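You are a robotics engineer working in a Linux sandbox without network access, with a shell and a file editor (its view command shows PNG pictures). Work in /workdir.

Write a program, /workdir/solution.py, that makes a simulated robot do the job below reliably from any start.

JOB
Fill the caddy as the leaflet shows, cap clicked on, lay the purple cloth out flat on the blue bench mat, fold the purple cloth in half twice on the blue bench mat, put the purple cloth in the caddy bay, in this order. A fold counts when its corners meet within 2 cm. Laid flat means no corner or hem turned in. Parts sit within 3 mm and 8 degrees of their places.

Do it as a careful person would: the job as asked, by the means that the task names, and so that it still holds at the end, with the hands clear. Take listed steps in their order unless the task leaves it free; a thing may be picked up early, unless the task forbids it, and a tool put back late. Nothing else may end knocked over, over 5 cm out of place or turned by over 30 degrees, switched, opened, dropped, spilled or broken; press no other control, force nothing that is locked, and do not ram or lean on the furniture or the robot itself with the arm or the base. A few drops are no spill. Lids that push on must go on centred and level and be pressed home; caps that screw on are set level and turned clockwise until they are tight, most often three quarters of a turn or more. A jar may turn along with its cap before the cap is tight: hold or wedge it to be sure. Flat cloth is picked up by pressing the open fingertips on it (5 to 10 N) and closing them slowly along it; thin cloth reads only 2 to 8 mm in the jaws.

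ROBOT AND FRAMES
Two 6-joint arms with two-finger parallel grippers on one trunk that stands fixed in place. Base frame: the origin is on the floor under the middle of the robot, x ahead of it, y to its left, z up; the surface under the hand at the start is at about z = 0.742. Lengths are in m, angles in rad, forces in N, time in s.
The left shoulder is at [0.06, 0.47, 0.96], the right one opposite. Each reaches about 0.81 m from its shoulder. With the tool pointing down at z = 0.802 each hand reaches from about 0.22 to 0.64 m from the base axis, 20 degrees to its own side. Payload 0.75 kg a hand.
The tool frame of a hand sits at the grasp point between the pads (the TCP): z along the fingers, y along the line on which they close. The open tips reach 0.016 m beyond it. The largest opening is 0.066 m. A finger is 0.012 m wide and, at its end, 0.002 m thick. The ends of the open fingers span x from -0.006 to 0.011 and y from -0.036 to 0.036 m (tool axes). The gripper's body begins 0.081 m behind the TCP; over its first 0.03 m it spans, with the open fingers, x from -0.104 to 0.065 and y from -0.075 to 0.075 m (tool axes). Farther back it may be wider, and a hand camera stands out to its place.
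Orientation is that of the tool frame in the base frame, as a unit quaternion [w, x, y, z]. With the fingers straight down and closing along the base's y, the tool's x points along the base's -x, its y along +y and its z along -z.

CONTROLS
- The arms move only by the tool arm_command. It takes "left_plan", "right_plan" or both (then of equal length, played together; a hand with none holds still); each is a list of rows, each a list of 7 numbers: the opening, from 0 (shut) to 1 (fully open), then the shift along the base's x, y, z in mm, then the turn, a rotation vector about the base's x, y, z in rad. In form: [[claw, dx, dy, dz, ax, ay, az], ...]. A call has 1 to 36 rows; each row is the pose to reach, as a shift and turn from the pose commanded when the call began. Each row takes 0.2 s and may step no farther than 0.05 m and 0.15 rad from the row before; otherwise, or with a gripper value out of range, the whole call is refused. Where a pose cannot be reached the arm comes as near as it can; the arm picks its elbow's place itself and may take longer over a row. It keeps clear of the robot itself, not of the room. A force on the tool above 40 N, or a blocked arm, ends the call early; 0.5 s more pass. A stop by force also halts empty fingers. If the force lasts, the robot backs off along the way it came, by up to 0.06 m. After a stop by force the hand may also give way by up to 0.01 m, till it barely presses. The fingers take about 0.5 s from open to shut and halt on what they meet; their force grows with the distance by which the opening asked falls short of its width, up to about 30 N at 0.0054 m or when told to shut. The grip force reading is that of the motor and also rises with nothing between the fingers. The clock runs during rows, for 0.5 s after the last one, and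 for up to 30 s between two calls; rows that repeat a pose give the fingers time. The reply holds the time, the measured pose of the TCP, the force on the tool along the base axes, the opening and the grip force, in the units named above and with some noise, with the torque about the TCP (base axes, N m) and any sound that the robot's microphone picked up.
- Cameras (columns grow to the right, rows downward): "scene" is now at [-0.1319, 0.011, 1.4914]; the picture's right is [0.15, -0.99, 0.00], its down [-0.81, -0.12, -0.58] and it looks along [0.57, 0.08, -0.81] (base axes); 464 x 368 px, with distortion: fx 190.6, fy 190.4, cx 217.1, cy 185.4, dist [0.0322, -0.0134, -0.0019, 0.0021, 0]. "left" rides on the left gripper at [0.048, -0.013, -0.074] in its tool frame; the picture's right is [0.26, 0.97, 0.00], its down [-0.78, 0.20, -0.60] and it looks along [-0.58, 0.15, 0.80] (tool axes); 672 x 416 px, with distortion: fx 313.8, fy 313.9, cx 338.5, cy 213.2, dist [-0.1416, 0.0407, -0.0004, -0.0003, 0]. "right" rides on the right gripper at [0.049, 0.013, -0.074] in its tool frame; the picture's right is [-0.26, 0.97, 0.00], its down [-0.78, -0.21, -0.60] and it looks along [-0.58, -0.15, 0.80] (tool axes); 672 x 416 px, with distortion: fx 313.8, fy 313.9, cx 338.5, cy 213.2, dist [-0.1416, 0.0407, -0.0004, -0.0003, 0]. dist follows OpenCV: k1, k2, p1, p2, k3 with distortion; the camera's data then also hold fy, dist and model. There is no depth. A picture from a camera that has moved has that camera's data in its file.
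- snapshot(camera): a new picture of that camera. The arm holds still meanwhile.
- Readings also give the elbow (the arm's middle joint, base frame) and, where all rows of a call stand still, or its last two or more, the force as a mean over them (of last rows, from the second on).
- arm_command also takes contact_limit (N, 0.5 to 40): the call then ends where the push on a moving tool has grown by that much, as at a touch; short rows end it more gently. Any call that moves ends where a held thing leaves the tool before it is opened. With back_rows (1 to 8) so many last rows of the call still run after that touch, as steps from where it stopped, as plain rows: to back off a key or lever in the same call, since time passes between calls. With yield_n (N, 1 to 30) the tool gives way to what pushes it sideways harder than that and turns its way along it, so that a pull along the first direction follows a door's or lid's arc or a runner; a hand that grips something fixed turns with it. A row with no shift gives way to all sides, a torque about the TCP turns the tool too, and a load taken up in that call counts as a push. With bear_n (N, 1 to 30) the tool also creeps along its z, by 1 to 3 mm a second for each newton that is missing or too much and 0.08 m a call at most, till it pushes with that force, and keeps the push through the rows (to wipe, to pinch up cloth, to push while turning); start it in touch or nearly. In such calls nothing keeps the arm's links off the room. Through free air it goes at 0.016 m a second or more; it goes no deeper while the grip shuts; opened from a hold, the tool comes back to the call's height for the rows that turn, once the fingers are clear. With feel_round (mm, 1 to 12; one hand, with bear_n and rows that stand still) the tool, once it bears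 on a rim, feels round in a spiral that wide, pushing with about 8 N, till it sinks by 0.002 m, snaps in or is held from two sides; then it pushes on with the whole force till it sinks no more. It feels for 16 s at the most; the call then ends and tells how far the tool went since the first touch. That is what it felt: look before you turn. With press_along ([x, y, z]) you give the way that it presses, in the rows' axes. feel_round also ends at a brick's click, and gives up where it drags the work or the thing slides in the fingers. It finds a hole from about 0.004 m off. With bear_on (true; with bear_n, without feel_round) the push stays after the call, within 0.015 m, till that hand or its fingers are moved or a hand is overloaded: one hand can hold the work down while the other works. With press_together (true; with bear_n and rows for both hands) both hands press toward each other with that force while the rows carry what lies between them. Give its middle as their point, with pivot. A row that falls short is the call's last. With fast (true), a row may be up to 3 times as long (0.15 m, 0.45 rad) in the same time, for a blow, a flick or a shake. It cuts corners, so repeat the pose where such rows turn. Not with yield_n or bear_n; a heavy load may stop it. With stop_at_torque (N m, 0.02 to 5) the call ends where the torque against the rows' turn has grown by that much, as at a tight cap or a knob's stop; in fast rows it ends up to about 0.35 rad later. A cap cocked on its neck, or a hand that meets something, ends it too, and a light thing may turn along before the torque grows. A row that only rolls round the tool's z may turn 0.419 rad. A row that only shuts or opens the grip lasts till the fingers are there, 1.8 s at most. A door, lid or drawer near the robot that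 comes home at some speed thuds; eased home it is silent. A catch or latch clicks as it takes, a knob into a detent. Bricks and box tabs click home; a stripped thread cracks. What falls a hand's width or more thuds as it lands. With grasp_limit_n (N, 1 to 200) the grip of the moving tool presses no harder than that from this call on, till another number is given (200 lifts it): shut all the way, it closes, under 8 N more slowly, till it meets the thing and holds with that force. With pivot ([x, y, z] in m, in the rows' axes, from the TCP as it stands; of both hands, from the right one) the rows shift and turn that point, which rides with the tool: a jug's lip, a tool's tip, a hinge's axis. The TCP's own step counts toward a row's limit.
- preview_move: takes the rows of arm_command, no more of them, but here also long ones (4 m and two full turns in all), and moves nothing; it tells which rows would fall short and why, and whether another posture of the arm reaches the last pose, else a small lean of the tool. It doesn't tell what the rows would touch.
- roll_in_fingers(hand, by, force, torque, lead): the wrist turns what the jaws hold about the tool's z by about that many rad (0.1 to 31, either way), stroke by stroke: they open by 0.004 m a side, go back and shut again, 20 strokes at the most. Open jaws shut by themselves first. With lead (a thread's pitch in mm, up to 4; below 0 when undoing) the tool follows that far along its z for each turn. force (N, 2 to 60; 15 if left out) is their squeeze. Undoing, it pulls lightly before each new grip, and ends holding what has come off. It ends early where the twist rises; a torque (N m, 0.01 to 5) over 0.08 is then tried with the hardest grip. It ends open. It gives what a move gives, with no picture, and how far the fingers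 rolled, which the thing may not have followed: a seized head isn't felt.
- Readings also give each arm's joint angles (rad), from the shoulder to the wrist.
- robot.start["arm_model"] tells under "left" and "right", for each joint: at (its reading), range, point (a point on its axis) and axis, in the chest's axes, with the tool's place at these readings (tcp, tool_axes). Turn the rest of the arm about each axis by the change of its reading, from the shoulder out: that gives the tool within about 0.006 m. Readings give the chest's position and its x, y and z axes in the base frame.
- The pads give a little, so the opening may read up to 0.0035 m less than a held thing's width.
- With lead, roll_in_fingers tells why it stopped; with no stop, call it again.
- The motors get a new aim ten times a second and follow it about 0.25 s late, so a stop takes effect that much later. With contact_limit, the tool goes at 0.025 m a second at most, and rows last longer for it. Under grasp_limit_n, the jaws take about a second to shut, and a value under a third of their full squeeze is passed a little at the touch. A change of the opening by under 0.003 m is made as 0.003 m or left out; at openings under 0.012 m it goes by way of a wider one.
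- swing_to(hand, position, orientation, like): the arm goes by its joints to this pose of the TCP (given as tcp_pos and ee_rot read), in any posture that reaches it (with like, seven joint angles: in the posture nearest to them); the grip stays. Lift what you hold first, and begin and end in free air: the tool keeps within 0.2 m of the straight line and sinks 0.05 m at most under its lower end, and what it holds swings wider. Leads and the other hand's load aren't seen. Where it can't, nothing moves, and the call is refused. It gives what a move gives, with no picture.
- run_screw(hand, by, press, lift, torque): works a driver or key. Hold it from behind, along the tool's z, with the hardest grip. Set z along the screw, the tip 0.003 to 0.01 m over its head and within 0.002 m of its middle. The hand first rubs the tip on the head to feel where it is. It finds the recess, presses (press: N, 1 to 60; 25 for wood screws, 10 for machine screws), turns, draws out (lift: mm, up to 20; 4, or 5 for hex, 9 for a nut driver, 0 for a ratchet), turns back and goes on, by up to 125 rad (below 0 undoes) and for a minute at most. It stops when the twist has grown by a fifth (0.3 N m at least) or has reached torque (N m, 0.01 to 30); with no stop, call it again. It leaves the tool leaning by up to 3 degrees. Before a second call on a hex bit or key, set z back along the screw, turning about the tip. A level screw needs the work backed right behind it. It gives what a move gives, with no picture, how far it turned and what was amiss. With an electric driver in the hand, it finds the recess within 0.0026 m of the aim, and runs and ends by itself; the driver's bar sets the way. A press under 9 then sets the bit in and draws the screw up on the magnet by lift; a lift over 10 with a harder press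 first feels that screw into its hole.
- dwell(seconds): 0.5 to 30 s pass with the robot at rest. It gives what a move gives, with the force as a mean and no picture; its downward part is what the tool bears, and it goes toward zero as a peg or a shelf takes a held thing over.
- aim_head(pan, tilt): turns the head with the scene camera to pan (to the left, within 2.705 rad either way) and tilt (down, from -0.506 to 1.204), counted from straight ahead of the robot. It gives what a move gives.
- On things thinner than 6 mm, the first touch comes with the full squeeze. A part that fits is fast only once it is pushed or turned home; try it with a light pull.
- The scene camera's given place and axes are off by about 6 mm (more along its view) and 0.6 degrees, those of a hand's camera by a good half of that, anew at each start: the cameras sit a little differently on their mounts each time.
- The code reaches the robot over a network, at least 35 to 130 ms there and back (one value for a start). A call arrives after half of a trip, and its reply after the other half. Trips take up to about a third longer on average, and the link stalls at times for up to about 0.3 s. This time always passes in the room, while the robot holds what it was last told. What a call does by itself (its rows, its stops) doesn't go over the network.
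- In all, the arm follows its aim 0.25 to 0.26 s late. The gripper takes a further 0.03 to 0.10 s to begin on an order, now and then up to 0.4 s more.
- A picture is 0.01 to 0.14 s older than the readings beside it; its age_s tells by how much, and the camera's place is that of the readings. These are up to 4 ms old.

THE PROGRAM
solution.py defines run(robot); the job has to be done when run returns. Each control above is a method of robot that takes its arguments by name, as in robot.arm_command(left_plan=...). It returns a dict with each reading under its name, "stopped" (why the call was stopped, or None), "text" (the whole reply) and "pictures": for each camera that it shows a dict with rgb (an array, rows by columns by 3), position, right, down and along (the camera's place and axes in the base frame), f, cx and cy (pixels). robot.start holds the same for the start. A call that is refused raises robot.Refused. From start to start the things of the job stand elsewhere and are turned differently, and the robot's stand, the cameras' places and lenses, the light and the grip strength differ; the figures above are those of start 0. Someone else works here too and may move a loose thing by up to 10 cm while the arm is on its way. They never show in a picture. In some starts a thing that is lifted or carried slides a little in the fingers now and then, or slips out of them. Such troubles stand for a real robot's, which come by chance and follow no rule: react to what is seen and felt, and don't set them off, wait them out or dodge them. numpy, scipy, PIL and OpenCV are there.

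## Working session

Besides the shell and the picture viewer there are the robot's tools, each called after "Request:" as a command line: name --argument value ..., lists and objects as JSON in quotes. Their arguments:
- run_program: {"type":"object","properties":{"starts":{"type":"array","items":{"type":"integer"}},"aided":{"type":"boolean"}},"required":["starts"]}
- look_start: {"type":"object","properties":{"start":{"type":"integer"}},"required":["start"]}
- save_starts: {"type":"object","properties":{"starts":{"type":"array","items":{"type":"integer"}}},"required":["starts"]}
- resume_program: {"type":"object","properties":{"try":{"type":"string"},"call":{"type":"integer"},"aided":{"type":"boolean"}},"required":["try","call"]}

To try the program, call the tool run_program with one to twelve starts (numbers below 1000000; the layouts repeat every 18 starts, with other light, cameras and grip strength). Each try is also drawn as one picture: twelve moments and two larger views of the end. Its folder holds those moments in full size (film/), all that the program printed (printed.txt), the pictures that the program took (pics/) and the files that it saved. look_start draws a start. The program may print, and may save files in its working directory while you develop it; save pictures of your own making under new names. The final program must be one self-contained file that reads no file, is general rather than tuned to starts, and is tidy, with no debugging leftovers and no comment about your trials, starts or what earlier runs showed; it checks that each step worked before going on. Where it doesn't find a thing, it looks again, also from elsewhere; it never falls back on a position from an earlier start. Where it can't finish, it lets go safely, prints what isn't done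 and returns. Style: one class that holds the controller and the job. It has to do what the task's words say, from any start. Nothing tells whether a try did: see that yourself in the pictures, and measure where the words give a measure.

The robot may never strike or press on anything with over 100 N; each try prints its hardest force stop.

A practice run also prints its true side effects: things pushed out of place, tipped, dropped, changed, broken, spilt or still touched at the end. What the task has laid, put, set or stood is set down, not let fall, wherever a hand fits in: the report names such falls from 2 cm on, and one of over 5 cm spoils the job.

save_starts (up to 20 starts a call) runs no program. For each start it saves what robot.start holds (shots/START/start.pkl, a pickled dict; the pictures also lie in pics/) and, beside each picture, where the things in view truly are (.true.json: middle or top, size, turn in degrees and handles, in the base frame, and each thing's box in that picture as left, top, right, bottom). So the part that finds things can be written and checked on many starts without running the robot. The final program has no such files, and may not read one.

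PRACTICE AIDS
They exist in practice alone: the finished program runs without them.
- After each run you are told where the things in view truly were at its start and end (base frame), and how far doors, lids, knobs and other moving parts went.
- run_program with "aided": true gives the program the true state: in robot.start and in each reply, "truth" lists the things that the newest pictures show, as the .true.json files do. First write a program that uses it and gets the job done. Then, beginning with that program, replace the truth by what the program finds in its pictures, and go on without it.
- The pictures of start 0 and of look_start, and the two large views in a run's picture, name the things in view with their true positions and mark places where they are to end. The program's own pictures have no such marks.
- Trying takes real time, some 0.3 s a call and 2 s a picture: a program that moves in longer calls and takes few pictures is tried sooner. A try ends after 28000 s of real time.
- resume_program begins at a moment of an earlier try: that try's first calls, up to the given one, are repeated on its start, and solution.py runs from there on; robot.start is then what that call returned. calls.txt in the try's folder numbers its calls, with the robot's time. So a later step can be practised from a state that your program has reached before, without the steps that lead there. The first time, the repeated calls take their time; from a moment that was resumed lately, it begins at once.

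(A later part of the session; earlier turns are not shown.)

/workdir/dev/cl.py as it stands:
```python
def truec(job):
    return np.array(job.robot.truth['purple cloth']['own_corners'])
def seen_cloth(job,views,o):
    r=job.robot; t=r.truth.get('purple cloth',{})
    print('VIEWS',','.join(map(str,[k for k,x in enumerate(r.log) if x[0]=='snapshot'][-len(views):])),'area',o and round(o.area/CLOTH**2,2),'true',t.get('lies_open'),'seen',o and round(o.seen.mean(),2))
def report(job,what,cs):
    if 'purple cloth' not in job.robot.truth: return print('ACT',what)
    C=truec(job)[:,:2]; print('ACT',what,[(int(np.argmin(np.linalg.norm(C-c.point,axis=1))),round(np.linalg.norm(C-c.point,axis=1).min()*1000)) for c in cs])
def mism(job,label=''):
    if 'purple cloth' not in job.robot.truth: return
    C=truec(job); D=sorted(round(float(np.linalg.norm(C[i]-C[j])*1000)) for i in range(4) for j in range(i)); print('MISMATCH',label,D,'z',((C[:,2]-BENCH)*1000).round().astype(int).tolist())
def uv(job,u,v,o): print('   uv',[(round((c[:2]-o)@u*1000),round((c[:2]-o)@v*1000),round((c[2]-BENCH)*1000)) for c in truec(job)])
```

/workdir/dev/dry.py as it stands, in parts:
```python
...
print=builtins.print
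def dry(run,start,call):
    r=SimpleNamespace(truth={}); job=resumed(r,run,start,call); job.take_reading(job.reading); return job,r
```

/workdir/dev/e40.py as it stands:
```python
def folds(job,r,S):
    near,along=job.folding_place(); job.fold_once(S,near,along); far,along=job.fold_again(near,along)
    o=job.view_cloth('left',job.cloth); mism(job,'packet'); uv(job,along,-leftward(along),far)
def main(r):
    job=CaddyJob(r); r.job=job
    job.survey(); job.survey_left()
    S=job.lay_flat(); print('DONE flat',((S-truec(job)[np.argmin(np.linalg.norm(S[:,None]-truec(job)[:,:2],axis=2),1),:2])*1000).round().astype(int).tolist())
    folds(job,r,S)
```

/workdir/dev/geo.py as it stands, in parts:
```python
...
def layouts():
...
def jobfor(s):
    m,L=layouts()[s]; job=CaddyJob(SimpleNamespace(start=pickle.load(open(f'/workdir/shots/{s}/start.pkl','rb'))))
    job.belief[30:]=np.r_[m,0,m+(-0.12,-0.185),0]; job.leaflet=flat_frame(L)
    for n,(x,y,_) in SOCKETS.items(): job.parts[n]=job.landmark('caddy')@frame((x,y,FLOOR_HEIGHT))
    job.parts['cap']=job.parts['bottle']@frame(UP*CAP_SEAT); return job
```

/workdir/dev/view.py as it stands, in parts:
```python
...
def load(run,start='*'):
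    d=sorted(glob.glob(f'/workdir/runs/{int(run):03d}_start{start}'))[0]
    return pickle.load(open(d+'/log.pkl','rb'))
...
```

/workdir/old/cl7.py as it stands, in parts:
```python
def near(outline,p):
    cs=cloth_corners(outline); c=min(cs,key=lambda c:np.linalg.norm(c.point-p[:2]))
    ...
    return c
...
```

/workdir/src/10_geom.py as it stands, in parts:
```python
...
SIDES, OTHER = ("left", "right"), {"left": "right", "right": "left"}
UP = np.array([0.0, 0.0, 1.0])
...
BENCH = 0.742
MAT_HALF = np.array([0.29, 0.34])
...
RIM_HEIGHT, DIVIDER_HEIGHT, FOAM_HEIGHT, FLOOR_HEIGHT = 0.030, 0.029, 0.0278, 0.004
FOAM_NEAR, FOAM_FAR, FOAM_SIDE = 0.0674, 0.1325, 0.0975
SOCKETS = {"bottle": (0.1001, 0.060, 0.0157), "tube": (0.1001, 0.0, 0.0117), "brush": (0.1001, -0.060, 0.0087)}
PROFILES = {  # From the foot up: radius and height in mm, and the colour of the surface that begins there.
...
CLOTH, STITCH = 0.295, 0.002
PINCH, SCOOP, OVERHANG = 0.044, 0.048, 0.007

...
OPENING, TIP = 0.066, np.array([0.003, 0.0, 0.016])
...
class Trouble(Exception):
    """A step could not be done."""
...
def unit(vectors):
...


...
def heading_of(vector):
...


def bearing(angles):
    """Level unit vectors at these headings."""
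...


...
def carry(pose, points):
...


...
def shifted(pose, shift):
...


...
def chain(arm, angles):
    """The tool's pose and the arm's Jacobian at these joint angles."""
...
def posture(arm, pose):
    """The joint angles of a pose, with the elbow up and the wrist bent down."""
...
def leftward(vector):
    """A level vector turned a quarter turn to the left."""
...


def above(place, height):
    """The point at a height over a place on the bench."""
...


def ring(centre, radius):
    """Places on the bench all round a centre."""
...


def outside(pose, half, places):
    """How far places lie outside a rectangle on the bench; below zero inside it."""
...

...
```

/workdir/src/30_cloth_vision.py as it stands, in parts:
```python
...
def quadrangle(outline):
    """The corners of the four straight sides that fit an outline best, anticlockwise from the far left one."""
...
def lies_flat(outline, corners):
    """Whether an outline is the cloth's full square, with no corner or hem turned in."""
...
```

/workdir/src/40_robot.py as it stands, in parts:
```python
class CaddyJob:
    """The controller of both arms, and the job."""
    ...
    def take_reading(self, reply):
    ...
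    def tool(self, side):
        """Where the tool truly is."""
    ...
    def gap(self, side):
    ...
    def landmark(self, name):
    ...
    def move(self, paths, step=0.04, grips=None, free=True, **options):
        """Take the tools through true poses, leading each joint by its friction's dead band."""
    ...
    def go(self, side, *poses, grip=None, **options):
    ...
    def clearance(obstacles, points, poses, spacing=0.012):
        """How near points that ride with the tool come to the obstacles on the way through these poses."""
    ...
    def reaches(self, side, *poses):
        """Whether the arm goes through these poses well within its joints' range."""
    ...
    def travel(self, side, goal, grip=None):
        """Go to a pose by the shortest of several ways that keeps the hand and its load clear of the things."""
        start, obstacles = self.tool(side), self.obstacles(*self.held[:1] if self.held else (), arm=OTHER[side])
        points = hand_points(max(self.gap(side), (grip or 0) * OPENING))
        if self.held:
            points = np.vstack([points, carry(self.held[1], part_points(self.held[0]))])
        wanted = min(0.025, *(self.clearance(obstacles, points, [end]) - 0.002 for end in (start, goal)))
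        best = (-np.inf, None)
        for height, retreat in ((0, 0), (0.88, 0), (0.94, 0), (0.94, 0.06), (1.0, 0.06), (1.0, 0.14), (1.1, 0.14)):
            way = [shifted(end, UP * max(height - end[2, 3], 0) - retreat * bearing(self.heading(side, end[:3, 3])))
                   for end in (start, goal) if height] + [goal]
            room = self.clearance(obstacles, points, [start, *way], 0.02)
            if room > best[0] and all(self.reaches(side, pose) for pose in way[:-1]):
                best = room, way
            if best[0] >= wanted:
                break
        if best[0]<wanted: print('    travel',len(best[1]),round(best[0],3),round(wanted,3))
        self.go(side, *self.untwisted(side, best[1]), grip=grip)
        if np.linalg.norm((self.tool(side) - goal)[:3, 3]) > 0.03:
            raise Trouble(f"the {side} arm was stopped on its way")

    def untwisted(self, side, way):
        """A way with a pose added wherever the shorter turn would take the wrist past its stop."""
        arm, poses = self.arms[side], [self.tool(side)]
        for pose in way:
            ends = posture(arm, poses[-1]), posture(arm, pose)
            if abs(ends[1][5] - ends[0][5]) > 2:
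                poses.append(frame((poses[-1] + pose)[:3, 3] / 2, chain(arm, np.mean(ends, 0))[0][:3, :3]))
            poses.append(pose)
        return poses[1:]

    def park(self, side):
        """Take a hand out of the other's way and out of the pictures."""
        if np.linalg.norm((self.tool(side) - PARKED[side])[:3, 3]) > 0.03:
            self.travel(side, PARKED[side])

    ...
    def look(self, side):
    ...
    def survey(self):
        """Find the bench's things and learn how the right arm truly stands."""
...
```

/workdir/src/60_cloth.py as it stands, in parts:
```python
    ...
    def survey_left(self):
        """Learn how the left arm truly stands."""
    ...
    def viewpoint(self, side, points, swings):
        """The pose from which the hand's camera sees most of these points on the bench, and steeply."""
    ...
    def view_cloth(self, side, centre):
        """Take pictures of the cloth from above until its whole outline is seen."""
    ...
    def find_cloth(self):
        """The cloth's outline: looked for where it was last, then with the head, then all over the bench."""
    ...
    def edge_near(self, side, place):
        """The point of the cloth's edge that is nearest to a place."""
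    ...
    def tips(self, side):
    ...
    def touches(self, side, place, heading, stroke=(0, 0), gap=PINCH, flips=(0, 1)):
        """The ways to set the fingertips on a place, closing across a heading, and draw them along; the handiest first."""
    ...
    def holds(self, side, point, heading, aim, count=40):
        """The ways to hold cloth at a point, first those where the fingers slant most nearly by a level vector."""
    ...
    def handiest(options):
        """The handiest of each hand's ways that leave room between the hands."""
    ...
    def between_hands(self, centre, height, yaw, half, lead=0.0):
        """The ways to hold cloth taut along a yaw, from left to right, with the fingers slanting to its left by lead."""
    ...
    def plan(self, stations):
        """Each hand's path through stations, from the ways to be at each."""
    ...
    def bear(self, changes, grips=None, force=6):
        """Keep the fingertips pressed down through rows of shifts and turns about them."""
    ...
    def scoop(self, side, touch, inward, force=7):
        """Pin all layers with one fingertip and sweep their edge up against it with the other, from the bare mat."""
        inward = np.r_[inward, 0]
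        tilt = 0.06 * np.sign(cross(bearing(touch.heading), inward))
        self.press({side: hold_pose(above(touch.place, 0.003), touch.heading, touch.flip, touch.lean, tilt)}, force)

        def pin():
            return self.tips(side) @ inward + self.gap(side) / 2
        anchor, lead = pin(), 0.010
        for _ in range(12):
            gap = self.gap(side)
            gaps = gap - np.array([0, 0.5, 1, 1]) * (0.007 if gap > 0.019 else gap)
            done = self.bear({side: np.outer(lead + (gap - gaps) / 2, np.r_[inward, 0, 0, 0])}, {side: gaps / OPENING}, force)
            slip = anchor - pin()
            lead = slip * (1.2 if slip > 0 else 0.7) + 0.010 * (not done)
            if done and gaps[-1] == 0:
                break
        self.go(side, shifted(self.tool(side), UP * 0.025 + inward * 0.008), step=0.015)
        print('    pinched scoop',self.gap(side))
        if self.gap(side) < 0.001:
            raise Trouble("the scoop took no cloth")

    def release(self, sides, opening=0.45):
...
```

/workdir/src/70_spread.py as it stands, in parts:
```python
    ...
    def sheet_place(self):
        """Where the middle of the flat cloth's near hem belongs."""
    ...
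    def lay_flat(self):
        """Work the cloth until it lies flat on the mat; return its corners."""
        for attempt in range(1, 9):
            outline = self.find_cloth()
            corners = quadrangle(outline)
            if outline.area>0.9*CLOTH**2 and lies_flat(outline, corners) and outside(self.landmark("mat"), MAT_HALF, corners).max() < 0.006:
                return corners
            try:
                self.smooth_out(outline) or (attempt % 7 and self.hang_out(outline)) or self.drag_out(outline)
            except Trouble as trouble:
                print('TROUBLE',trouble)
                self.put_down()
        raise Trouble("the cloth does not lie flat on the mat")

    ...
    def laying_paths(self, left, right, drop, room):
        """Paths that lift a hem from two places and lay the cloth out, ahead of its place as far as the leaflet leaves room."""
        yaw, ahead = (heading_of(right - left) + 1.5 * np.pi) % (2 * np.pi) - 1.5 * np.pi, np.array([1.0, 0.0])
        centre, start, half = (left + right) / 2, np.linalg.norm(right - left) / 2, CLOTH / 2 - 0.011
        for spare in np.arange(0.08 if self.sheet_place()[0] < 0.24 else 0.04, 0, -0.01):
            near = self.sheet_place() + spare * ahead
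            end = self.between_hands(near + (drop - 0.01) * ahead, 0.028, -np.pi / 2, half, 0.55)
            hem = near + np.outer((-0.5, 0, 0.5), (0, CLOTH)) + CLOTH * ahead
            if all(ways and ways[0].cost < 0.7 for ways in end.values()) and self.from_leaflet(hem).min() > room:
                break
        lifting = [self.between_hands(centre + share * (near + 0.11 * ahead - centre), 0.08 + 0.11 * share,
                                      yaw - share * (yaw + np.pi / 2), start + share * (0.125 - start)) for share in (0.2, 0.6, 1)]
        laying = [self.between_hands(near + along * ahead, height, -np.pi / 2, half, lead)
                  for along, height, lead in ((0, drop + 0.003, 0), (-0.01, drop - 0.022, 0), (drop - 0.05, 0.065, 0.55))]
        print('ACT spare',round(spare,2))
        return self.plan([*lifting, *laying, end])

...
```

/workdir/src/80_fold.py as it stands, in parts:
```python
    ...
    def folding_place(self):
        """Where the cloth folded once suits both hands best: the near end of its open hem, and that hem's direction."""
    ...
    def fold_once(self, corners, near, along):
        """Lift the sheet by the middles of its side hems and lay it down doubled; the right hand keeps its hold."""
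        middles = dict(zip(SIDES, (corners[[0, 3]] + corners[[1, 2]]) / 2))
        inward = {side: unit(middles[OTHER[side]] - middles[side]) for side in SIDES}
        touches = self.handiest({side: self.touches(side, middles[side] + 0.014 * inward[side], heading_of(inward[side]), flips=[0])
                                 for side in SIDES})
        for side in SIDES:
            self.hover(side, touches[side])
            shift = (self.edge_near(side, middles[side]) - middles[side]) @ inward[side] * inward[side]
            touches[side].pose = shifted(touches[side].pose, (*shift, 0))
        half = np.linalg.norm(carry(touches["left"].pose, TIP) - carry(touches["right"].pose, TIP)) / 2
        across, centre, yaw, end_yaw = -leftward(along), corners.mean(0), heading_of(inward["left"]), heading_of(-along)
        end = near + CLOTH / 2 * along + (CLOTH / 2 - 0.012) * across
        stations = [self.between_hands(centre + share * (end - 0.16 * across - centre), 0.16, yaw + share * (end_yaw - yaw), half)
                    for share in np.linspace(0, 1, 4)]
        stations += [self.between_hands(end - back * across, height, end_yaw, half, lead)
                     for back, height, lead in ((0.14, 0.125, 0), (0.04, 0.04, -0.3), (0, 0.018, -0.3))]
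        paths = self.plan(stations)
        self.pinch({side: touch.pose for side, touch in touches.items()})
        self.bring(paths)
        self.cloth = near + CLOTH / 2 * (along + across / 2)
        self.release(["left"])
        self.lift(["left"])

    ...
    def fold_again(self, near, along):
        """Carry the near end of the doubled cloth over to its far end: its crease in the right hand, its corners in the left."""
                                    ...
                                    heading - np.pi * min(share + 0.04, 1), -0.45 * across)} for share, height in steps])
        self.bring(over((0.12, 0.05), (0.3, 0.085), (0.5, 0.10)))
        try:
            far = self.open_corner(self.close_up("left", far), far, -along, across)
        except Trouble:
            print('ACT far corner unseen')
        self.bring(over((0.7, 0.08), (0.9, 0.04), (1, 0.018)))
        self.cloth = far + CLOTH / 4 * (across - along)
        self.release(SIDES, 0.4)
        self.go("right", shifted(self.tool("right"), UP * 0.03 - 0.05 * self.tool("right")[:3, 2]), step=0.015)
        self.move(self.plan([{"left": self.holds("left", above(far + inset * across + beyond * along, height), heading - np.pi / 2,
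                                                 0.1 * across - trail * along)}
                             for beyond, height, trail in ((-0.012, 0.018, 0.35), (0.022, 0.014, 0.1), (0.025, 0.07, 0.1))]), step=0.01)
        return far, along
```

View /workdir/pics/a.png

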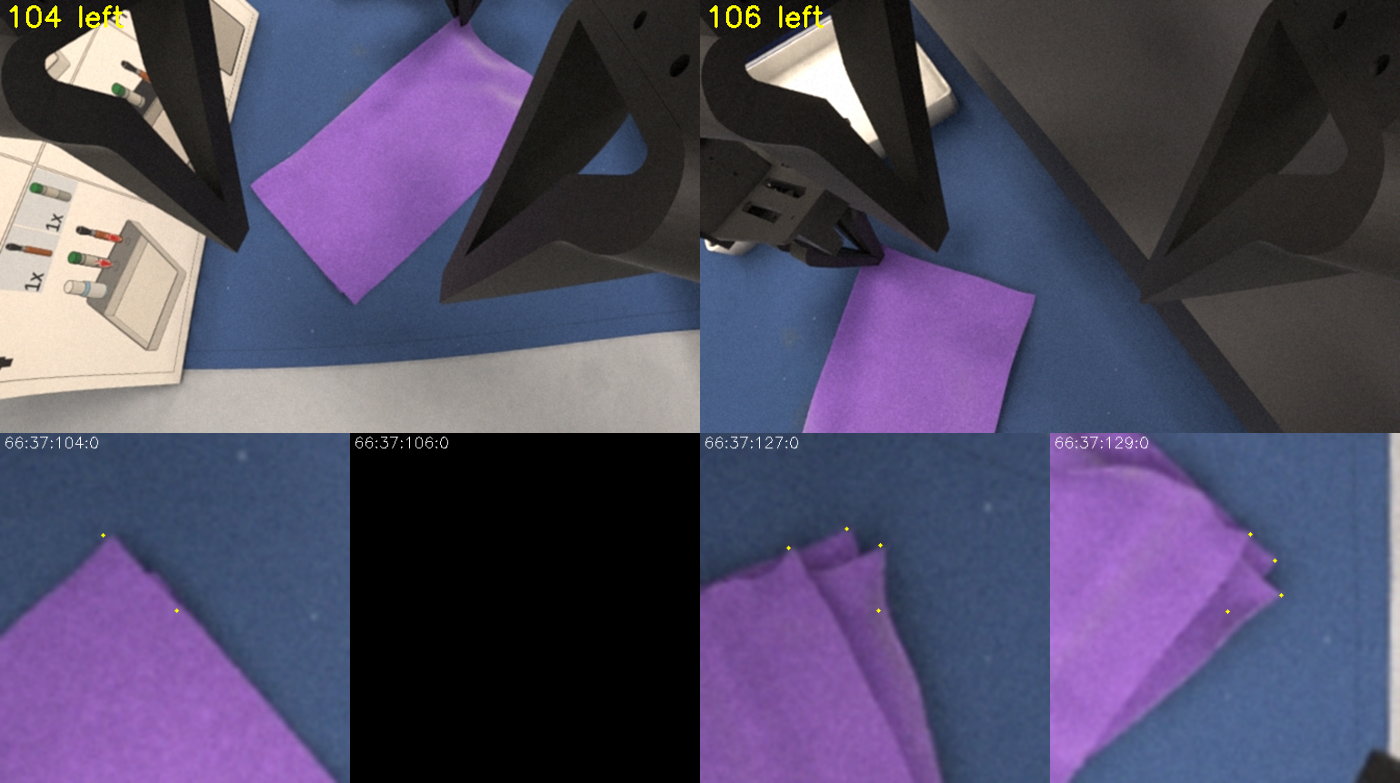

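```bash
cd /workdir/dev; cat dry.py; cat > tr.py <<'E'
# tr.py RUN START from to corners : true corners relative to the left fingertips (along closing dir, across, up)
exec(open('/workdir/dev/dry.py').read())
sys.path.insert(0,'/workdir/dev')
from view import load
run,start,a,b=map(int,sys.argv[1:5]); cs=[int(c) for c in sys.argv[5].split(',')]; side=sys.argv[6] if len(sys.argv)>6 else 'left'
log=load(run,start); job,r=dry(run,start,a)
for k in range(a,min(b,len(log))):
    x=log[k][2]
    if 'left_tcp_pos' not in x: continue
    job.take_reading(x); T=job.tool(side); tip=carry(T,TIP); y=unit(T[:2,1]); n=leftward(y)
    for t in x.get('truth') or []:
        if t['name']=='purple cloth':
            C=np.array(t['own_corners']); builtins.print(k,'gap',round(job.gap(side)*1000,1),'tip',(tip*1000-(0,0,742)).round().astype(int).tolist(),[[round(1000*v) for v in ((C[c,:2]-tip[:2])@y,(C[c,:2]-tip[:2])@n,C[c,2]-tip[2])] for c in cs])
E
python3 tr.py 66 37 109 127 1,2; python3 tr.py 65 19 88 107 0,1,2,3 | cut -c1-130
```

```text
import sys,os,glob; os.makedirs('/tmp/dry',exist_ok=True); os.chdir('/tmp/dry')
exec(''.join(open(f).read() for f in sorted(glob.glob('/workdir/src/*.py'))+['/workdir/dev/rec.py','/workdir/dev/cl.py']))
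print=builtins.print
def dry(run,start,call):
    r=SimpleNamespace(truth={}); job=resumed(r,run,start,call); job.take_reading(job.reading); return job,r
110 gap 48.0 tip [262, -43, 14] [[-11, 12, -13], [-16, 14, -12]]
111 gap 48.0 tip [262, -44, 5] [[-11, 11, -4], [-16, 13, -2]]
112 gap 41.6 tip [260, -42, 2] [[-11, 9, -1], [-18, 10, 3]]
113 gap 34.6 tip [263, -40, 1] [[-15, 9, 0], [-16, 9, 5]]
114 gap 27.2 tip [270, -35, 1] [[-12, 5, 0], [-13, 11, 10]]
115 gap 20.5 tip [274, -32, 2] [[-9, 5, -1], [-10, 11, 11]]
116 gap 12.2 tip [277, -29, 2] [[-5, 6, -1], [-6, 12, 11]]
117 gap 4.8 tip [278, -30, 2] [[-2, 6, -1], [-2, 10, 12]]
118 gap 3.2 tip [282, -25, 12] [[-1, 6, -2], [-1, 10, 12]]
119 gap 2.2 tip [373, 45, 100] [[-1, 6, 0], [-1, 11, 12]]
121 gap 2.2 tip [456, 113, 18] [[-6, 11, 12], [7, 10, 11]]
122 gap 26.2 tip [456, 114, 17] [[-16, 1, 17], [20, -3, 17]]
123 gap 26.2 tip [456, 114, 17] [[-17, 1, 17], [21, -2, 17]]
124 gap 26.2 tip [499, 150, 66] [[-51, 14, -54], [-25, 6, -50]]
125 gap 26.2 tip [500, 150, 68] [[-52, 15, -56], [-25, 7, -52]]
126 gap 65.9 tip [427, 120, 232] [[23, 9, -220], [50, 17, -216]]
88 gap 49.6 tip [262, -42, 13] [[284, 14, -12], [-10, 12, -7], [-16, 8, -12], [281, 6, -12]]
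89 gap 49.6 tip [262, -44, 7] [[284, 14, -6], [-10, 12, -1], [-16, 8, -6], [280, 7, -6]]
90 gap 42.8 tip [264, -42, 1] [[281, 17, 0], [-12, 12, 3], [-19, 6, 0], [277, 10, 0]]
91 gap 35.4 tip [265, -42, 1] [[280, 18, 0], [-15, 11, 6], [-16, 7, 0], [277, 11, 0]]
92 gap 27.0 tip [267, -39, 1] [[276, 21, 0], [-13, 10, 9], [-11, 8, 0], [273, 14, 0]]
93 gap 20.1 tip [272, -35, 1] [[270, 23, 0], [-9, 10, 10], [-7, 7, 0], [266, 15, 0]]
94 gap 11.9 tip [278, -31, 1] [[263, 22, 0], [-6, 10, 10], [-4, 7, 1], [260, 15, 0]]
95 gap 7.3 tip [278, -31, 1] [[263, 22, 0], [-4, 10, 10], [-2, 7, 1], [260, 15, 0]]
96 gap 4.3 tip [282, -27, 7] [[258, 21, -6], [-2, 9, 3], [-1, 6, -1], [254, 13, -6]]
97 gap 4.3 tip [372, 48, 101] [[141, 15, -100], [-2, 9, 4], [-2, 7, 0], [137, 8, -100]]
99 gap 3.9 tip [455, 120, 18] [[30, 13, -17], [0, 9, 6], [-2, 7, 3], [27, 6, -17]]
100 gap 26.0 tip [455, 123, 17] [[29, 10, -16], [2, 3, 14], [-2, 8, 14], [26, 3, -16]]
101 gap 26.0 tip [473, 153, 74] [[-4, 0, -72], [-18, 0, -55], [-26, 3, -53], [-8, -7, -73]]
102 gap 26.0 tip [302, 477, 264] [[-323, -175, -262], [-333, -165, -245], [-336, -157, -243], [-331, -177, -263]]
103 gap 26.0 tip [301, 478, 264] [[-325, -175, -262], [-334, -165, -245], [-337, -157, -243], [-333, -177, -263]]
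104 gap 26.0 tip [301, 478, 264] [[-325, -175, -262], [-334, -166, -245], [-337, -158, -243], [-333, -178, -263]]
106 gap 26.0 tip [301, 479, 264] [[-325, -175, -262], [-334, -165, -245], [-338, -158, -243], [-333, -177, -263]]
```

```bash
cd /workdir; for d in runs/066_start37 runs/066_start41 runs/066_start47 runs/065_start19; do grep -B3 -A1 'pinched scoop' $d/log.txt | sed -E 's/.*(#[0-9]+).* (gap=[0-9.]+ gf=[0-9.]+).*/\1 \2/' | tr '\n' ' ' | sed 's/-- /\n/g' | cut -c1-170; echo; done
```

```text
#70 gap=0.0154 gf=0.0 #71 gap=0.0077 gf=9.4 #72 gap=0.008 gf=9.9     pinched scoop 0.008 #73 gap=0.0435 gf=0.0 
#79 gap=0.0128 gf=0.2 #80 gap=0.0019 gf=33.1 #81 gap=0.0019 gf=33.1     pinched scoop 0.0019 #82 gap=0.0019 gf=33.2 
#116 gap=0.0122 gf=1.4 #117 gap=0.0048 gf=8.6 #118 gap=0.0032 gf=3.9     pinched scoop 0.0032 #119 gap=0.0022 gf=33.1 

#70 gap=0.0135 gf=0.0 #71 gap=0.0041 gf=4.0 #72 gap=0.0022 gf=31.6     pinched scoop 0.0022 #73 gap=0.0445 gf=0.1 
#78 gap=0.0133 gf=0.0 #79 gap=0.0022 gf=32.0 #80 gap=0.0022 gf=32.1     pinched scoop 0.0022 #81 gap=0.0022 gf=32.0 
#99 gap=0.016 gf=0.0 #100 gap=0.0032 gf=9.8 #101 gap=0.0027 gf=7.7     pinched scoop 0.0027 #102 gap=0.0443 gf=0.2 
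#107 gap=0.013 gf=0.2 #108 gap=0.0076 gf=4.4 #109 gap=0.0022 gf=30.3     pinched scoop 0.0022 #110 gap=0.0022 gf=30.8 
#128 gap=0.0124 gf=0.0 #129 gap=0.0041 gf=3.7 #130 gap=0.0018 gf=32.8     pinched scoop 0.0018 #131 gap=0.0445 gf=0.1 
#136 gap=0.0119 gf=1.7 #137 gap=0.0074 gf=18.9 #138 gap=0.0029 gf=4.1     pinched scoop 0.0029 #139 gap=0.0029 gf=4.6 
#157 gap=0.0133 gf=0.2 #158 gap=0.004 gf=4.6 #159 gap=0.0023 gf=32.1     pinched scoop 0.0023 #160 gap=0.0437 gf=0.0 
#166 gap=0.0151 gf=0.0 #167 gap=0.0056 gf=3.4 #168 gap=0.0014 gf=32.3     pinched scoop 0.0014 #169 gap=0.0014 gf=31.6 
#202 gap=0.0137 gf=0.0 #203 gap=0.0034 gf=5.7 #204 gap=0.0031 gf=4.6     pinched scoop 0.0031 #205 gap=0.0445 gf=0.0 
#211 gap=0.014 gf=2.8 #212 gap=0.0 gf=25.4 #213 gap=0.0 gf=24.5     pinched scoop 0.0 TROUBLE the scoop took no cloth 

#70 gap=0.0133 gf=0.1 #71 gap=0.0022 gf=27.7 #72 gap=0.0022 gf=28.3     pinched scoop 0.0022 #73 gap=0.0437 gf=0.0 
#79 gap=0.0121 gf=0.1 #80 gap=0.003 gf=9.4 #81 gap=0.0022 gf=6.1     pinched scoop 0.0022 #82 gap=0.0021 gf=6.6 
#100 gap=0.0152 gf=0.1 #101 gap=0.0026 gf=12.2 #102 gap=0.0025 gf=12.4     pinched scoop 0.0025 #103 gap=0.0442 gf=0.0 
#108 gap=0.0153 gf=0.1 #109 gap=0.002 gf=33.0 #110 gap=0.002 gf=32.5     pinched scoop 0.002 #111 gap=0.002 gf=32.7 
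#129 gap=0.014 gf=0.1 #130 gap=0.0023 gf=32.1 #131 gap=0.0023 gf=31.9     pinched scoop 0.0023 #132 gap=0.0437 gf=0.0 
#137 gap=0.0151 gf=1.2 #138 gap=0.0055 gf=3.4 #139 gap=0.002 gf=32.7     pinched scoop 0.002 #140 gap=0.002 gf=32.8 
#158 gap=0.0137 gf=0.0 #159 gap=0.006 gf=9.8 #160 gap=0.0032 gf=32.7     pinched scoop 0.0032 #161 gap=0.0437 gf=0.1 
#167 gap=0.0135 gf=2.3 #168 gap=0.0069 gf=20.6 #169 gap=0.0062 gf=18.1     pinched scoop 0.0062 #170 gap=0.0029 gf=33.2 

#94 gap=0.0119 gf=3.2 #95 gap=0.0073 gf=18.6 #96 gap=0.0043 gf=33.3     pinched scoop 0.0043 #97 gap=0.0022 gf=32.9 
```

```bash
cd /workdir; grep -n "def " old/cl7.py | tr '\n' ' ' | cut -c1-900; echo; sed -n '/def carry_in/,/^def [a-z]*_[a-z]*(job,r/p' old/cl7.py | head -60; cat dev/geo.py | head -20
```

```text
1:def near(outline,p): 6:def inside(o,p): return cv2.pointPolygonTest(o.points.astype(np.float32),tuple(map(float,p)),True) 7:def bopts(job,s,c,right,point=None): 10:def drag(job,r,c,goal,hg,s='left'): 19:def hang(job,r,o,C,cy,x0,ks=(2,3)): 21:    def options(s): return bopts(job,s,cs[s],s=='right') 31:def both(job,cy,x,z,lean=0.0,half=0.136,tilt=0.0): 33:def lay(job,r,cy,x0,tilt=0.6,half=0.138,h=0.028): 40:def corners_now(job,r): job.snapshot('scene'); return corners(r) 41:def see(job,r,c,side='left'): 44:def place(job): 46:def slide(job,pts,shifts,heads,force=5): 55:def pk(job): job.travel('right',tool_pose((0.3,-0.45,1.0))) 56:def hem_near(job,s,p): 60:def etest(job,r,s,p,inw,opening,outside,force=6,tilt=0.0): 73:def mism(C): 76:def release(job,sides,w=0.4): job.send({s:[job.arms[s].command]*3 for s in sides},{s:np.array([1,2,3])/3*w for s in sides}) 77:def fold1(job,r,o,C,cy,xs=0.28,

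def carry_in(job,r,p,inw,s='right',opening=0.066,way=1):
    T=job.touches(s,p+inw*(opening/2-0.007),heading_of(inw)+np.pi/2,stroke=inw*opening/2,gap=opening)[0]; print('   T',T.point,T.flip,round(T.lean,1),round(T.cost,2))
    job.travel(s,shifted(T.pose,UP*0.05),grip=opening/OPENING); q=hem_near(job,s,p)
    scoop_at(job,s,T,q,inw,force=6); mism(corners(r)); print('gap',job.gap(s)); job.Tc=T; rim_lay(job,r,T,inw,way)
def rim_lay(job,r,T,inw,way=1,s='right'):
exec(open('/workdir/dev/dry.py').read())
import json
def layouts():
    if os.path.exists('/workdir/dev/lay.pkl'): return pickle.load(open('/workdir/dev/lay.pkl','rb'))
    out=[]
    for s in range(18):
        st=pickle.load(open(f'/workdir/shots/{s}/start.pkl','rb')); job=CaddyJob(SimpleNamespace(start=st))
        T={t['name']:t for f in glob.glob(f'/workdir/shots/{s}/pics/*.true.json') for t in json.load(open(f))['things']}
        L,q=job.find_landmark(job.make_view('scene',st['pictures']['scene']),'leaflet'); m=T['blue bench mat']['top'][:2]
        print(s,m,L.round(3),round(q,2),T.get('leaflet',{}).get('centre')); out.append((np.array(m),L))
    pickle.dump(out,open('/workdir/dev/lay.pkl','wb')); return out
def jobfor(s):
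    m,L=layouts()[s]; job=CaddyJob(SimpleNamespace(start=pickle.load(open(f'/workdir/shots/{s}/start.pkl','rb'))))
    job.belief[30:]=np.r_[m,0,m+(-0.12,-0.185),0]; job.leaflet=flat_frame(L)
    for n,(x,y,_) in SOCKETS.items(): job.parts[n]=job.landmark('caddy')@frame((x,y,FLOOR_HEIGHT))
    job.parts['cap']=job.parts['bottle']@frame(UP*CAP_SEAT); return job
```

```bash
cd /workdir; sed -n '/^def rim_lay/,$p' old/cl7.py | head -30 | cut -c1-260; cd dev; python3 - <<'E'
exec(open('/workdir/dev/geo.py').read())
for s in range(18):
    job=jobfor(s); near,along=job.folding_place(); m,L=layouts()[s]; across=-leftward(along)
    c=near+0.75*CLOTH*along+CLOTH/4*across
    print(s,m,L.round(2),'near',near.round(3),'ang',round(np.arctan2(*along),2),'packet',c.round(3),'crease mid',(c+0.074*across).round(3),'r',np.linalg.norm(c+0.074*across-(0.06,-0.47)).round(3),'bay',(m+(-0.154,-0.185)).round(3))
E
```

```text
def rim_lay(job,r,T,inw,way=1,s='right'):
    bay=carry(job.landmark('caddy'),(-0.034,0,0.0)); ob=job.obstacles(); rot=np.arctan2(cross(inw,np.array([0,way])),inw@(0,way)); print('rot',rot)
    def P(p,z,w,trail=0.0): return opts(job,s,np.r_[p[:2],BENCH+z],T.heading+w*rot,T.flip,np.array([0,np.sin(trail)]),ob,1)[0].pose
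    t=tips(job,s); a=bay+(0,0.16,0)
    job.go(s,P(t+np.r_[inw,0]*0.01,0.13,0),P((t+a)/2,0.13,0.5),P(a,0.125,1),step=0.015); mism(corners_now(job,r)); job.snapshot(s)
    job.go(s,P(bay+(0,0.13,0),0.09,1,0.2),P(bay+(0,0.08,0),0.065,1,0.5),P(bay+(0,0.03,0),0.055,1,0.6),step=0.015); mism(corners_now(job,r))
    e=-0.03 if way>0 else -0.02
    job.go(s,P(bay+(0,e+0.015,0),0.035,1,0.6),P(bay+(0,e,0),0.018,1,0.6),step=0.015); mism(corners_now(job,r)); job.snapshot(s)
    release(job,[s],0.4); job.go(s,shifted(job.tool(s),-0.06*job.tool(s)[:3,2]+UP*0.02),step=0.015)
    job.travel(s,tool_pose(bay+(0.0,0,0.24),0,-0.1),grip=1.0); job.snapshot(s); C=corners(r); mism(C); uv(C,np.array([0,1]),np.array([1,0]),bay[:2])
0 [ 0.555 -0.1  ] [ 0.71 -0.07  0.01] near [ 0.26 -0.02] ang 0.95 packet [0.483 0.049] crease mid [ 0.526 -0.011] r 0.654 bay [ 0.401 -0.285]
1 [ 0.455 -0.15 ] [ 0.59 -0.01 -0.14] near [ 0.235 -0.005] ang 1.0 packet [0.461 0.052] crease mid [ 0.501 -0.01 ] r 0.637 bay [ 0.301 -0.335]
2 [ 0.455 -0.15 ] [ 0.57 -0.06 -0.26] near [ 0.235 -0.005] ang 1.0 packet [0.461 0.052] crease mid [ 0.501 -0.01 ] r 0.637 bay [ 0.301 -0.335]
3 [ 0.505 -0.2  ] [ 0.64 -0.16 -0.05] near [ 0.24 -0.05] ang 0.9 packet [0.459 0.03 ] crease mid [ 0.505 -0.028] r 0.627 bay [ 0.351 -0.385]
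4 [ 0.455 -0.15 ] [ 0.56 -0.01  0.01] near [ 0.225 -0.03 ] ang 0.8 packet [0.435 0.071] crease mid [0.487 0.018] r 0.648 bay [ 0.301 -0.335]
5 [ 0.555 -0.25 ] [ 0.68 -0.27 -0.03] near [ 0.25  -0.065] ang 0.95 packet [0.473 0.004] crease mid [ 0.516 -0.056] r 0.616 bay [ 0.401 -0.435]
6 [ 0.455 -0.25 ] [ 0.57 -0.08 -0.16] near [ 0.225 -0.075] ang 0.95 packet [ 0.448 -0.006] crease mid [ 0.491 -0.066] r 0.59 bay [ 0.301 -0.435]
7 [ 0.455 -0.15 ] [ 0.6  -0.07 -0.02] near [ 0.235 -0.005] ang 1.0 packet [0.461 0.052] crease mid [ 0.501 -0.01 ] r 0.637 bay [ 0.301 -0.335]
8 [ 0.455 -0.2  ] [ 0.6  -0.15  0.01] near [ 0.235 -0.04 ] ang 0.95 packet [0.458 0.029] crease mid [ 0.501 -0.031] r 0.622 bay [ 0.301 -0.385]
9 [ 0.455 -0.15 ] [ 0.64 -0.14 -0.04] near [0.24  0.005] ang 1.05 packet [0.469 0.051] crease mid [ 0.505 -0.013] r 0.638 bay [ 0.301 -0.335]
10 [ 0.555 -0.15 ] [ 0.71 -0.07  0.14] near [ 0.265 -0.05 ] ang 0.85 packet [0.48  0.041] crease mid [ 0.529 -0.015] r 0.653 bay [ 0.401 -0.335]
11 [ 0.555 -0.1  ] [ 0.72 -0.1   0.01] near [ 0.26 -0.02] ang 0.95 packet [0.483 0.049] crease mid [ 0.526 -0.011] r 0.654 bay [ 0.401 -0.285]
12 [ 0.455 -0.1  ] [ 0.62 -0.04 -0.06] near [0.235 0.035] ang 1.15 packet [0.467 0.058] crease mid [ 0.497 -0.009] r 0.635 bay [ 0.301 -0.285]
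13 [ 0.455 -0.25 ] [ 0.56 -0.14 -0.1 ] near [ 0.22  -0.075] ang 0.95 packet [ 0.443 -0.006] crease mid [ 0.486 -0.066] r 0.587 bay [ 0.301 -0.435]
14 [ 0.455 -0.15 ] [ 0.48 -0.    0.06] near [ 0.225 -0.09 ] ang 0.3 packet [0.361 0.1  ] crease mid [0.432 0.078] r 0.662 bay [ 0.301 -0.335]
15 [ 0.455 -0.15 ] [ 0.56  0.02 -0.23] near [ 0.23  -0.015] ang 0.9 packet [0.449 0.065] crease mid [0.495 0.007] r 0.646 bay [ 0.301 -0.335]
16 [ 0.555 -0.1  ] [ 0.65  0.06 -0.23] near [ 0.26 -0.02] ang 0.95 packet [0.483 0.049] crease mid [ 0.526 -0.011] r 0.654 bay [ 0.401 -0.285]
17 [ 0.505 -0.2  ] [ 0.65 -0.16  0.01] near [ 0.24 -0.05] ang 0.9 packet [0.459 0.03 ] crease mid [ 0.505 -0.028] r 0.627 bay [ 0.351 -0.385]
```

```bash
cd /workdir; cp -r src old/src8; python3 - <<'E'
import re
def sub(f,a,b,n=1):
    s=open(f).read(); assert a in s,(f,a); open(f,'w').write(s.replace(a,b,n))
f='src/40_robot.py'
s=open(f).read()
i=s.index('        for height, retreat in ((0, 0)'); j=s.index('    def park(')
s=s[:i]+'''        for height, retreat in ((0, 0), (0.88, 0), (0.94, 0), (0.94, 0.06), (1.0, 0.06), (1.0, 0.14), (1.1, 0.14)):
            stops = [shifted(end, UP * max(height - end[2, 3], 0) - retreat * bearing(self.heading(side, end[:3, 3])))
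                     for end in (start, goal) if height]
            if all(self.reaches(side, pose) for pose in stops):
                way = self.by_joints(side, [start, *stops, goal])
                best = max(best, (self.clearance(obstacles, points, [start, *way], 0.02), way), key=lambda option: option[0])
            if best[0] >= wanted:
                break
        if best[0]<wanted: print('    travel',len(best[1]),round(best[0],3),round(wanted,3))
        self.go(side, *best[1], grip=grip, step=0.045)
        if np.linalg.norm((self.tool(side) - goal)[:3, 3]) > 0.03:
            raise Trouble(f"the {side} arm was stopped on its way")

    def by_joints(self, side, stops):
        """The poses that a tool passes while the joints turn evenly from each stop to the next."""
        arm, way = self.arms[side], []
        for start, end in zip(stops, stops[1:]):
            first, last = posture(arm, start), posture(arm, end)
            count = int(max(np.linalg.norm((end - start)[:3, 3]) / 0.036, np.linalg.norm(last - first) / 0.13)) + 1
            way += [chain(arm, angles)[0] for angles in np.linspace(first, last, count + 1)[1:-1]] + [end]
        return way

'''+s[j:]
open(f,'w').write(s)
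f='src/60_cloth.py'
sub(f,'''        for _ in range(12):
            gap = self.gap(side)
            gaps = gap - np.array([0, 0.5, 1, 1]) * (0.007 if gap > 0.019 else gap)
            done = self.bear({side: np.outer(lead + (gap - gaps) / 2, np.r_[inward, 0, 0, 0])}, {side: gaps / OPENING}, force)
            slip = anchor - pin()
            lead = slip * (1.2 if slip > 0 else 0.7) + 0.010 * (not done)
            if done and gaps[-1] == 0:
                break
''','''        for _ in range(12):
            gap = self.gap(side)
            gaps = gap - np.array([0, 1, 1, 1]) * (0.007 if gap > 0.0195 else gap)
            shifts = lead + (gap - gaps[-1]) * np.array([0, 0.4, 0.5, 0.5])
            done = self.bear({side: np.outer(shifts, np.r_[inward, 0, 0, 0])}, {side: gaps / OPENING}, force)
            slip = anchor - pin()
            lead = slip * (1.2 if slip > 0 else 0.7) + 0.010 * (not done)
            if done and gaps[-1] == 0 and self.reading[side + "_finger_force"] > 20:
                break
''')
f='src/70_spread.py'
sub(f,'''            outline = self.find_cloth()
            corners = quadrangle(outline)
            if outline.area>0.9*CLOTH**2 and lies_flat(outline, corners) and outside(self.landmark("mat"), MAT_HALF, corners).max() < 0.006:
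                return corners
            try:
''','''            try:
                outline = self.find_cloth()
                corners = quadrangle(outline)
                if outline.area>0.9*CLOTH**2 and lies_flat(outline, corners) and outside(self.landmark("mat"), MAT_HALF, corners).max() < 0.006:
                    return corners
''')
sub(f,"end = self.between_hands(near + (drop - 0.01) * ahead, 0.028, -np.pi / 2, half, 0.55)","end = self.between_hands(near + (drop + 0.005) * ahead, 0.013, -np.pi / 2, half, 0.55)")
sub(f,"np.arange(0.08 if self.sheet_place()[0] < 0.24 else 0.04, 0, -0.01)","np.arange(0.08 if self.sheet_place()[0] < 0.24 else 0.03, 0, -0.01)")
sub(f,'''        laying = [self.between_hands(near + along * ahead, height, -np.pi / 2, half, lead)
                  for along, height, lead in ((0, drop + 0.003, 0), (-0.01, drop - 0.022, 0), (drop - 0.05, 0.065, 0.55))]''',
'''        back = min(spare, 0.025)
        laying = [self.between_hands(near + along * ahead, height, -np.pi / 2, half, lead) for along, height, lead in
                  ((-back, drop + 0.003, 0), (-back - 0.01, drop - 0.022, 0), (drop - 0.065, 0.06, 0.55), (drop - 0.025, 0.022, 0.55))]''')
f='src/80_fold.py'
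sub(f,'''end - 0.16 * across - centre), 0.16, yaw''','''end - 0.185 * across - centre), 0.16 - 0.015 * share, yaw''')
sub(f,"((0.14, 0.125, 0), (0.04, 0.04, -0.3), (0, 0.018, -0.3))","((0.18, 0.135, 0), (0.11, 0.107, 0), (0.035, 0.04, -0.3), (0, 0.018, -0.3))")
sub(f,'''        self.release(SIDES, 0.4)
''','''        self.move({side: [shifted(self.tool(side), (*(0.005 * along), 0))] for side in SIDES}, grips={"left": 0.22, "right": 0.35})
''')
open('src/85_stow.py','w').write('''
    # ------------------------------------------------------------ stowing

    def bay(self):
        """The middle of the caddy's bay."""
        return carry(self.landmark("caddy"), (BAY_MIDDLE, 0, 0))[:2]

    def stow(self, middle, inward):
        """Take the packet by the middle of its first crease, carry it over the rim and lay it into the bay."""
        heading = heading_of(inward) - np.pi / 2
        touch = self.handiest({"right": self.touches("right", middle + (STOW / 2 - OVERHANG) * inward, heading,
                                                     STOW / 2 * inward, STOW, [0])})["right"]
        self.park("left")
        self.hover("right", touch, STOW)
        touch.place = touch.place + (self.edge_near("right", middle) - middle) @ inward * inward
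        self.scoop("right", touch, inward)
        mism(self,'scooped')
        start, bay, axes = self.tips("right")[:2], self.bay(), self.landmark("caddy")[:2, :2]
        yaw, entry = heading_of(axes[:, 0]), bay + 0.16 * axes[:, 1]
        stations = [self.holds("right", above(start + share * (entry - start), 0.13), heading + share * (yaw - heading), np.zeros(2))
                    for share in (0.05, 0.5, 1)]
        stations += [self.holds("right", above(bay + along * axes[:, 1], height), yaw, trail * axes[:, 1])
                     for along, height, trail in ((0.13, 0.095, 0.2), (0.08, 0.07, 0.45), (0.02, 0.055, 0.5), (-0.03, 0.035, 0.5), (-0.05, 0.02, 0.45))]
        self.bring(self.plan([{"right": ways} for ways in stations]))
        mism(self,'laid'); uv(self,axes[:,0],axes[:,1],bay)
        self.cloth = bay
        self.release(["right"], 0.3)
        self.go("right", shifted(self.tool("right"), UP * 0.03 - 0.06 * self.tool("right")[:3, 2]), step=0.015)
''')
sub('src/10_geom.py','PINCH, SCOOP, OVERHANG = 0.044, 0.048, 0.007','PINCH, SCOOP, STOW, OVERHANG = 0.044, 0.048, 0.06, 0.007')
sub('src/10_geom.py','FOAM_NEAR, FOAM_FAR, FOAM_SIDE = 0.0674, 0.1325, 0.0975','FOAM_NEAR, FOAM_FAR, FOAM_SIDE = 0.0674, 0.1325, 0.0975\nBAY_MIDDLE, BAY_HALF = -0.034, 0.097')
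open('dev/e41.py','w').write('''def folds(job,r,S):
    near,along=job.folding_place(); job.fold_once(S,near,along); far,along=job.fold_again(near,along); across=-leftward(along)
    o=job.view_cloth('left',job.cloth); mism(job,'packet'); uv(job,along,across,far)
    job.travel('left',job.viewpoint('left',ring(far,0.03),np.arange(-1.2,1.3,0.4))); job.look('left')
    job.stow(o.centre+0.074*across,-across)
    o=job.view_cloth('right',job.cloth); mism(job,'stowed'); uv(job,np.array([1,0]),np.array([0,1]),job.bay())
def main(r):
    job=CaddyJob(r); r.job=job
    job.survey(); job.survey_left()
    S=job.lay_flat(); print('DONE flat',((S-truec(job)[np.argmin(np.linalg.norm(S[:,None]-truec(job)[:,:2],axis=2),1),:2])*1000).round().astype(int).tolist(),((truec(job)[:,2]-BENCH)*1000).round())
    folds(job,r,S)
''')
E
sh dev/mk.sh e41; cd dev; cat > dryrun.py <<'E'
# kinematic dry run of the cloth plans on all layouts
exec(open('/workdir/dev/geo.py').read())
import traceback
for s in range(18):
    job=jobfor(s); msg=[]
    def bring(paths,step=0): 
        for side,p in paths.items(): job.arms[side].angles=posture(job.arms[side],p[-1])
    def hover(side,touch,gap=0): job.arms[side].flip=touch.flip; job.arms[side].angles=posture(job.arms[side],touch.pose)
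    job.bring=bring; job.hover=hover; job.robot.truth={}; nop=lambda *a,**k:None
    for n in 'park scoop pinch release go lift travel look move'.split(): setattr(job,n,nop)
    job.edge_near=lambda side,p:p; uv=nop; print=lambda *a:msg.append(' '.join(map(str,a)))
    try:
        p=job.sheet_place(); job.laying_paths(p+(0.1,0.13),p+(0.1,-0.13),0.28,0.01); msg.append('lay')
        near,along=job.folding_place(); across=-leftward(along); S=p+(0.03,0)+np.array([(1,.5),(0,.5),(0,-.5),(1,-.5)])*CLOTH
        job.fold_once(S,near,along); msg.append('fold1')
        job.stow(near+0.75*CLOTH*along+CLOTH/2*across,-across); msg.append('stow')
    except Trouble as t: msg.append('T:'+str(t)+str(traceback.extract_tb(t.__traceback__)[1].lineno))
    builtins.print(s,*msg)
E
python3 dryrun.py
```

```text
built
0 ACT spare 0.03 lay fold1 stow
1 ACT spare 0.08 lay fold1 stow
2 ACT spare 0.07 lay fold1 stow
3 ACT spare 0.08 lay fold1 stow
4 ACT spare 0.08 lay fold1 stow
5 ACT spare 0.03 lay fold1 stow
6 ACT spare 0.07 lay fold1 stow
7 ACT spare 0.08 lay fold1 stow
8 ACT spare 0.08 lay fold1 stow
9 ACT spare 0.08 lay fold1 stow
10 ACT spare 0.03 lay fold1 stow
11 ACT spare 0.03 lay fold1 stow
12 ACT spare 0.08 lay fold1 stow
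13 ACT spare 0.07 lay fold1 stow
14 ACT spare 0.01 lay fold1 stow
15 ACT spare 0.05 lay fold1 stow
16 ACT spare 0.02 lay fold1 stow
17 ACT spare 0.08 lay fold1 stow
```

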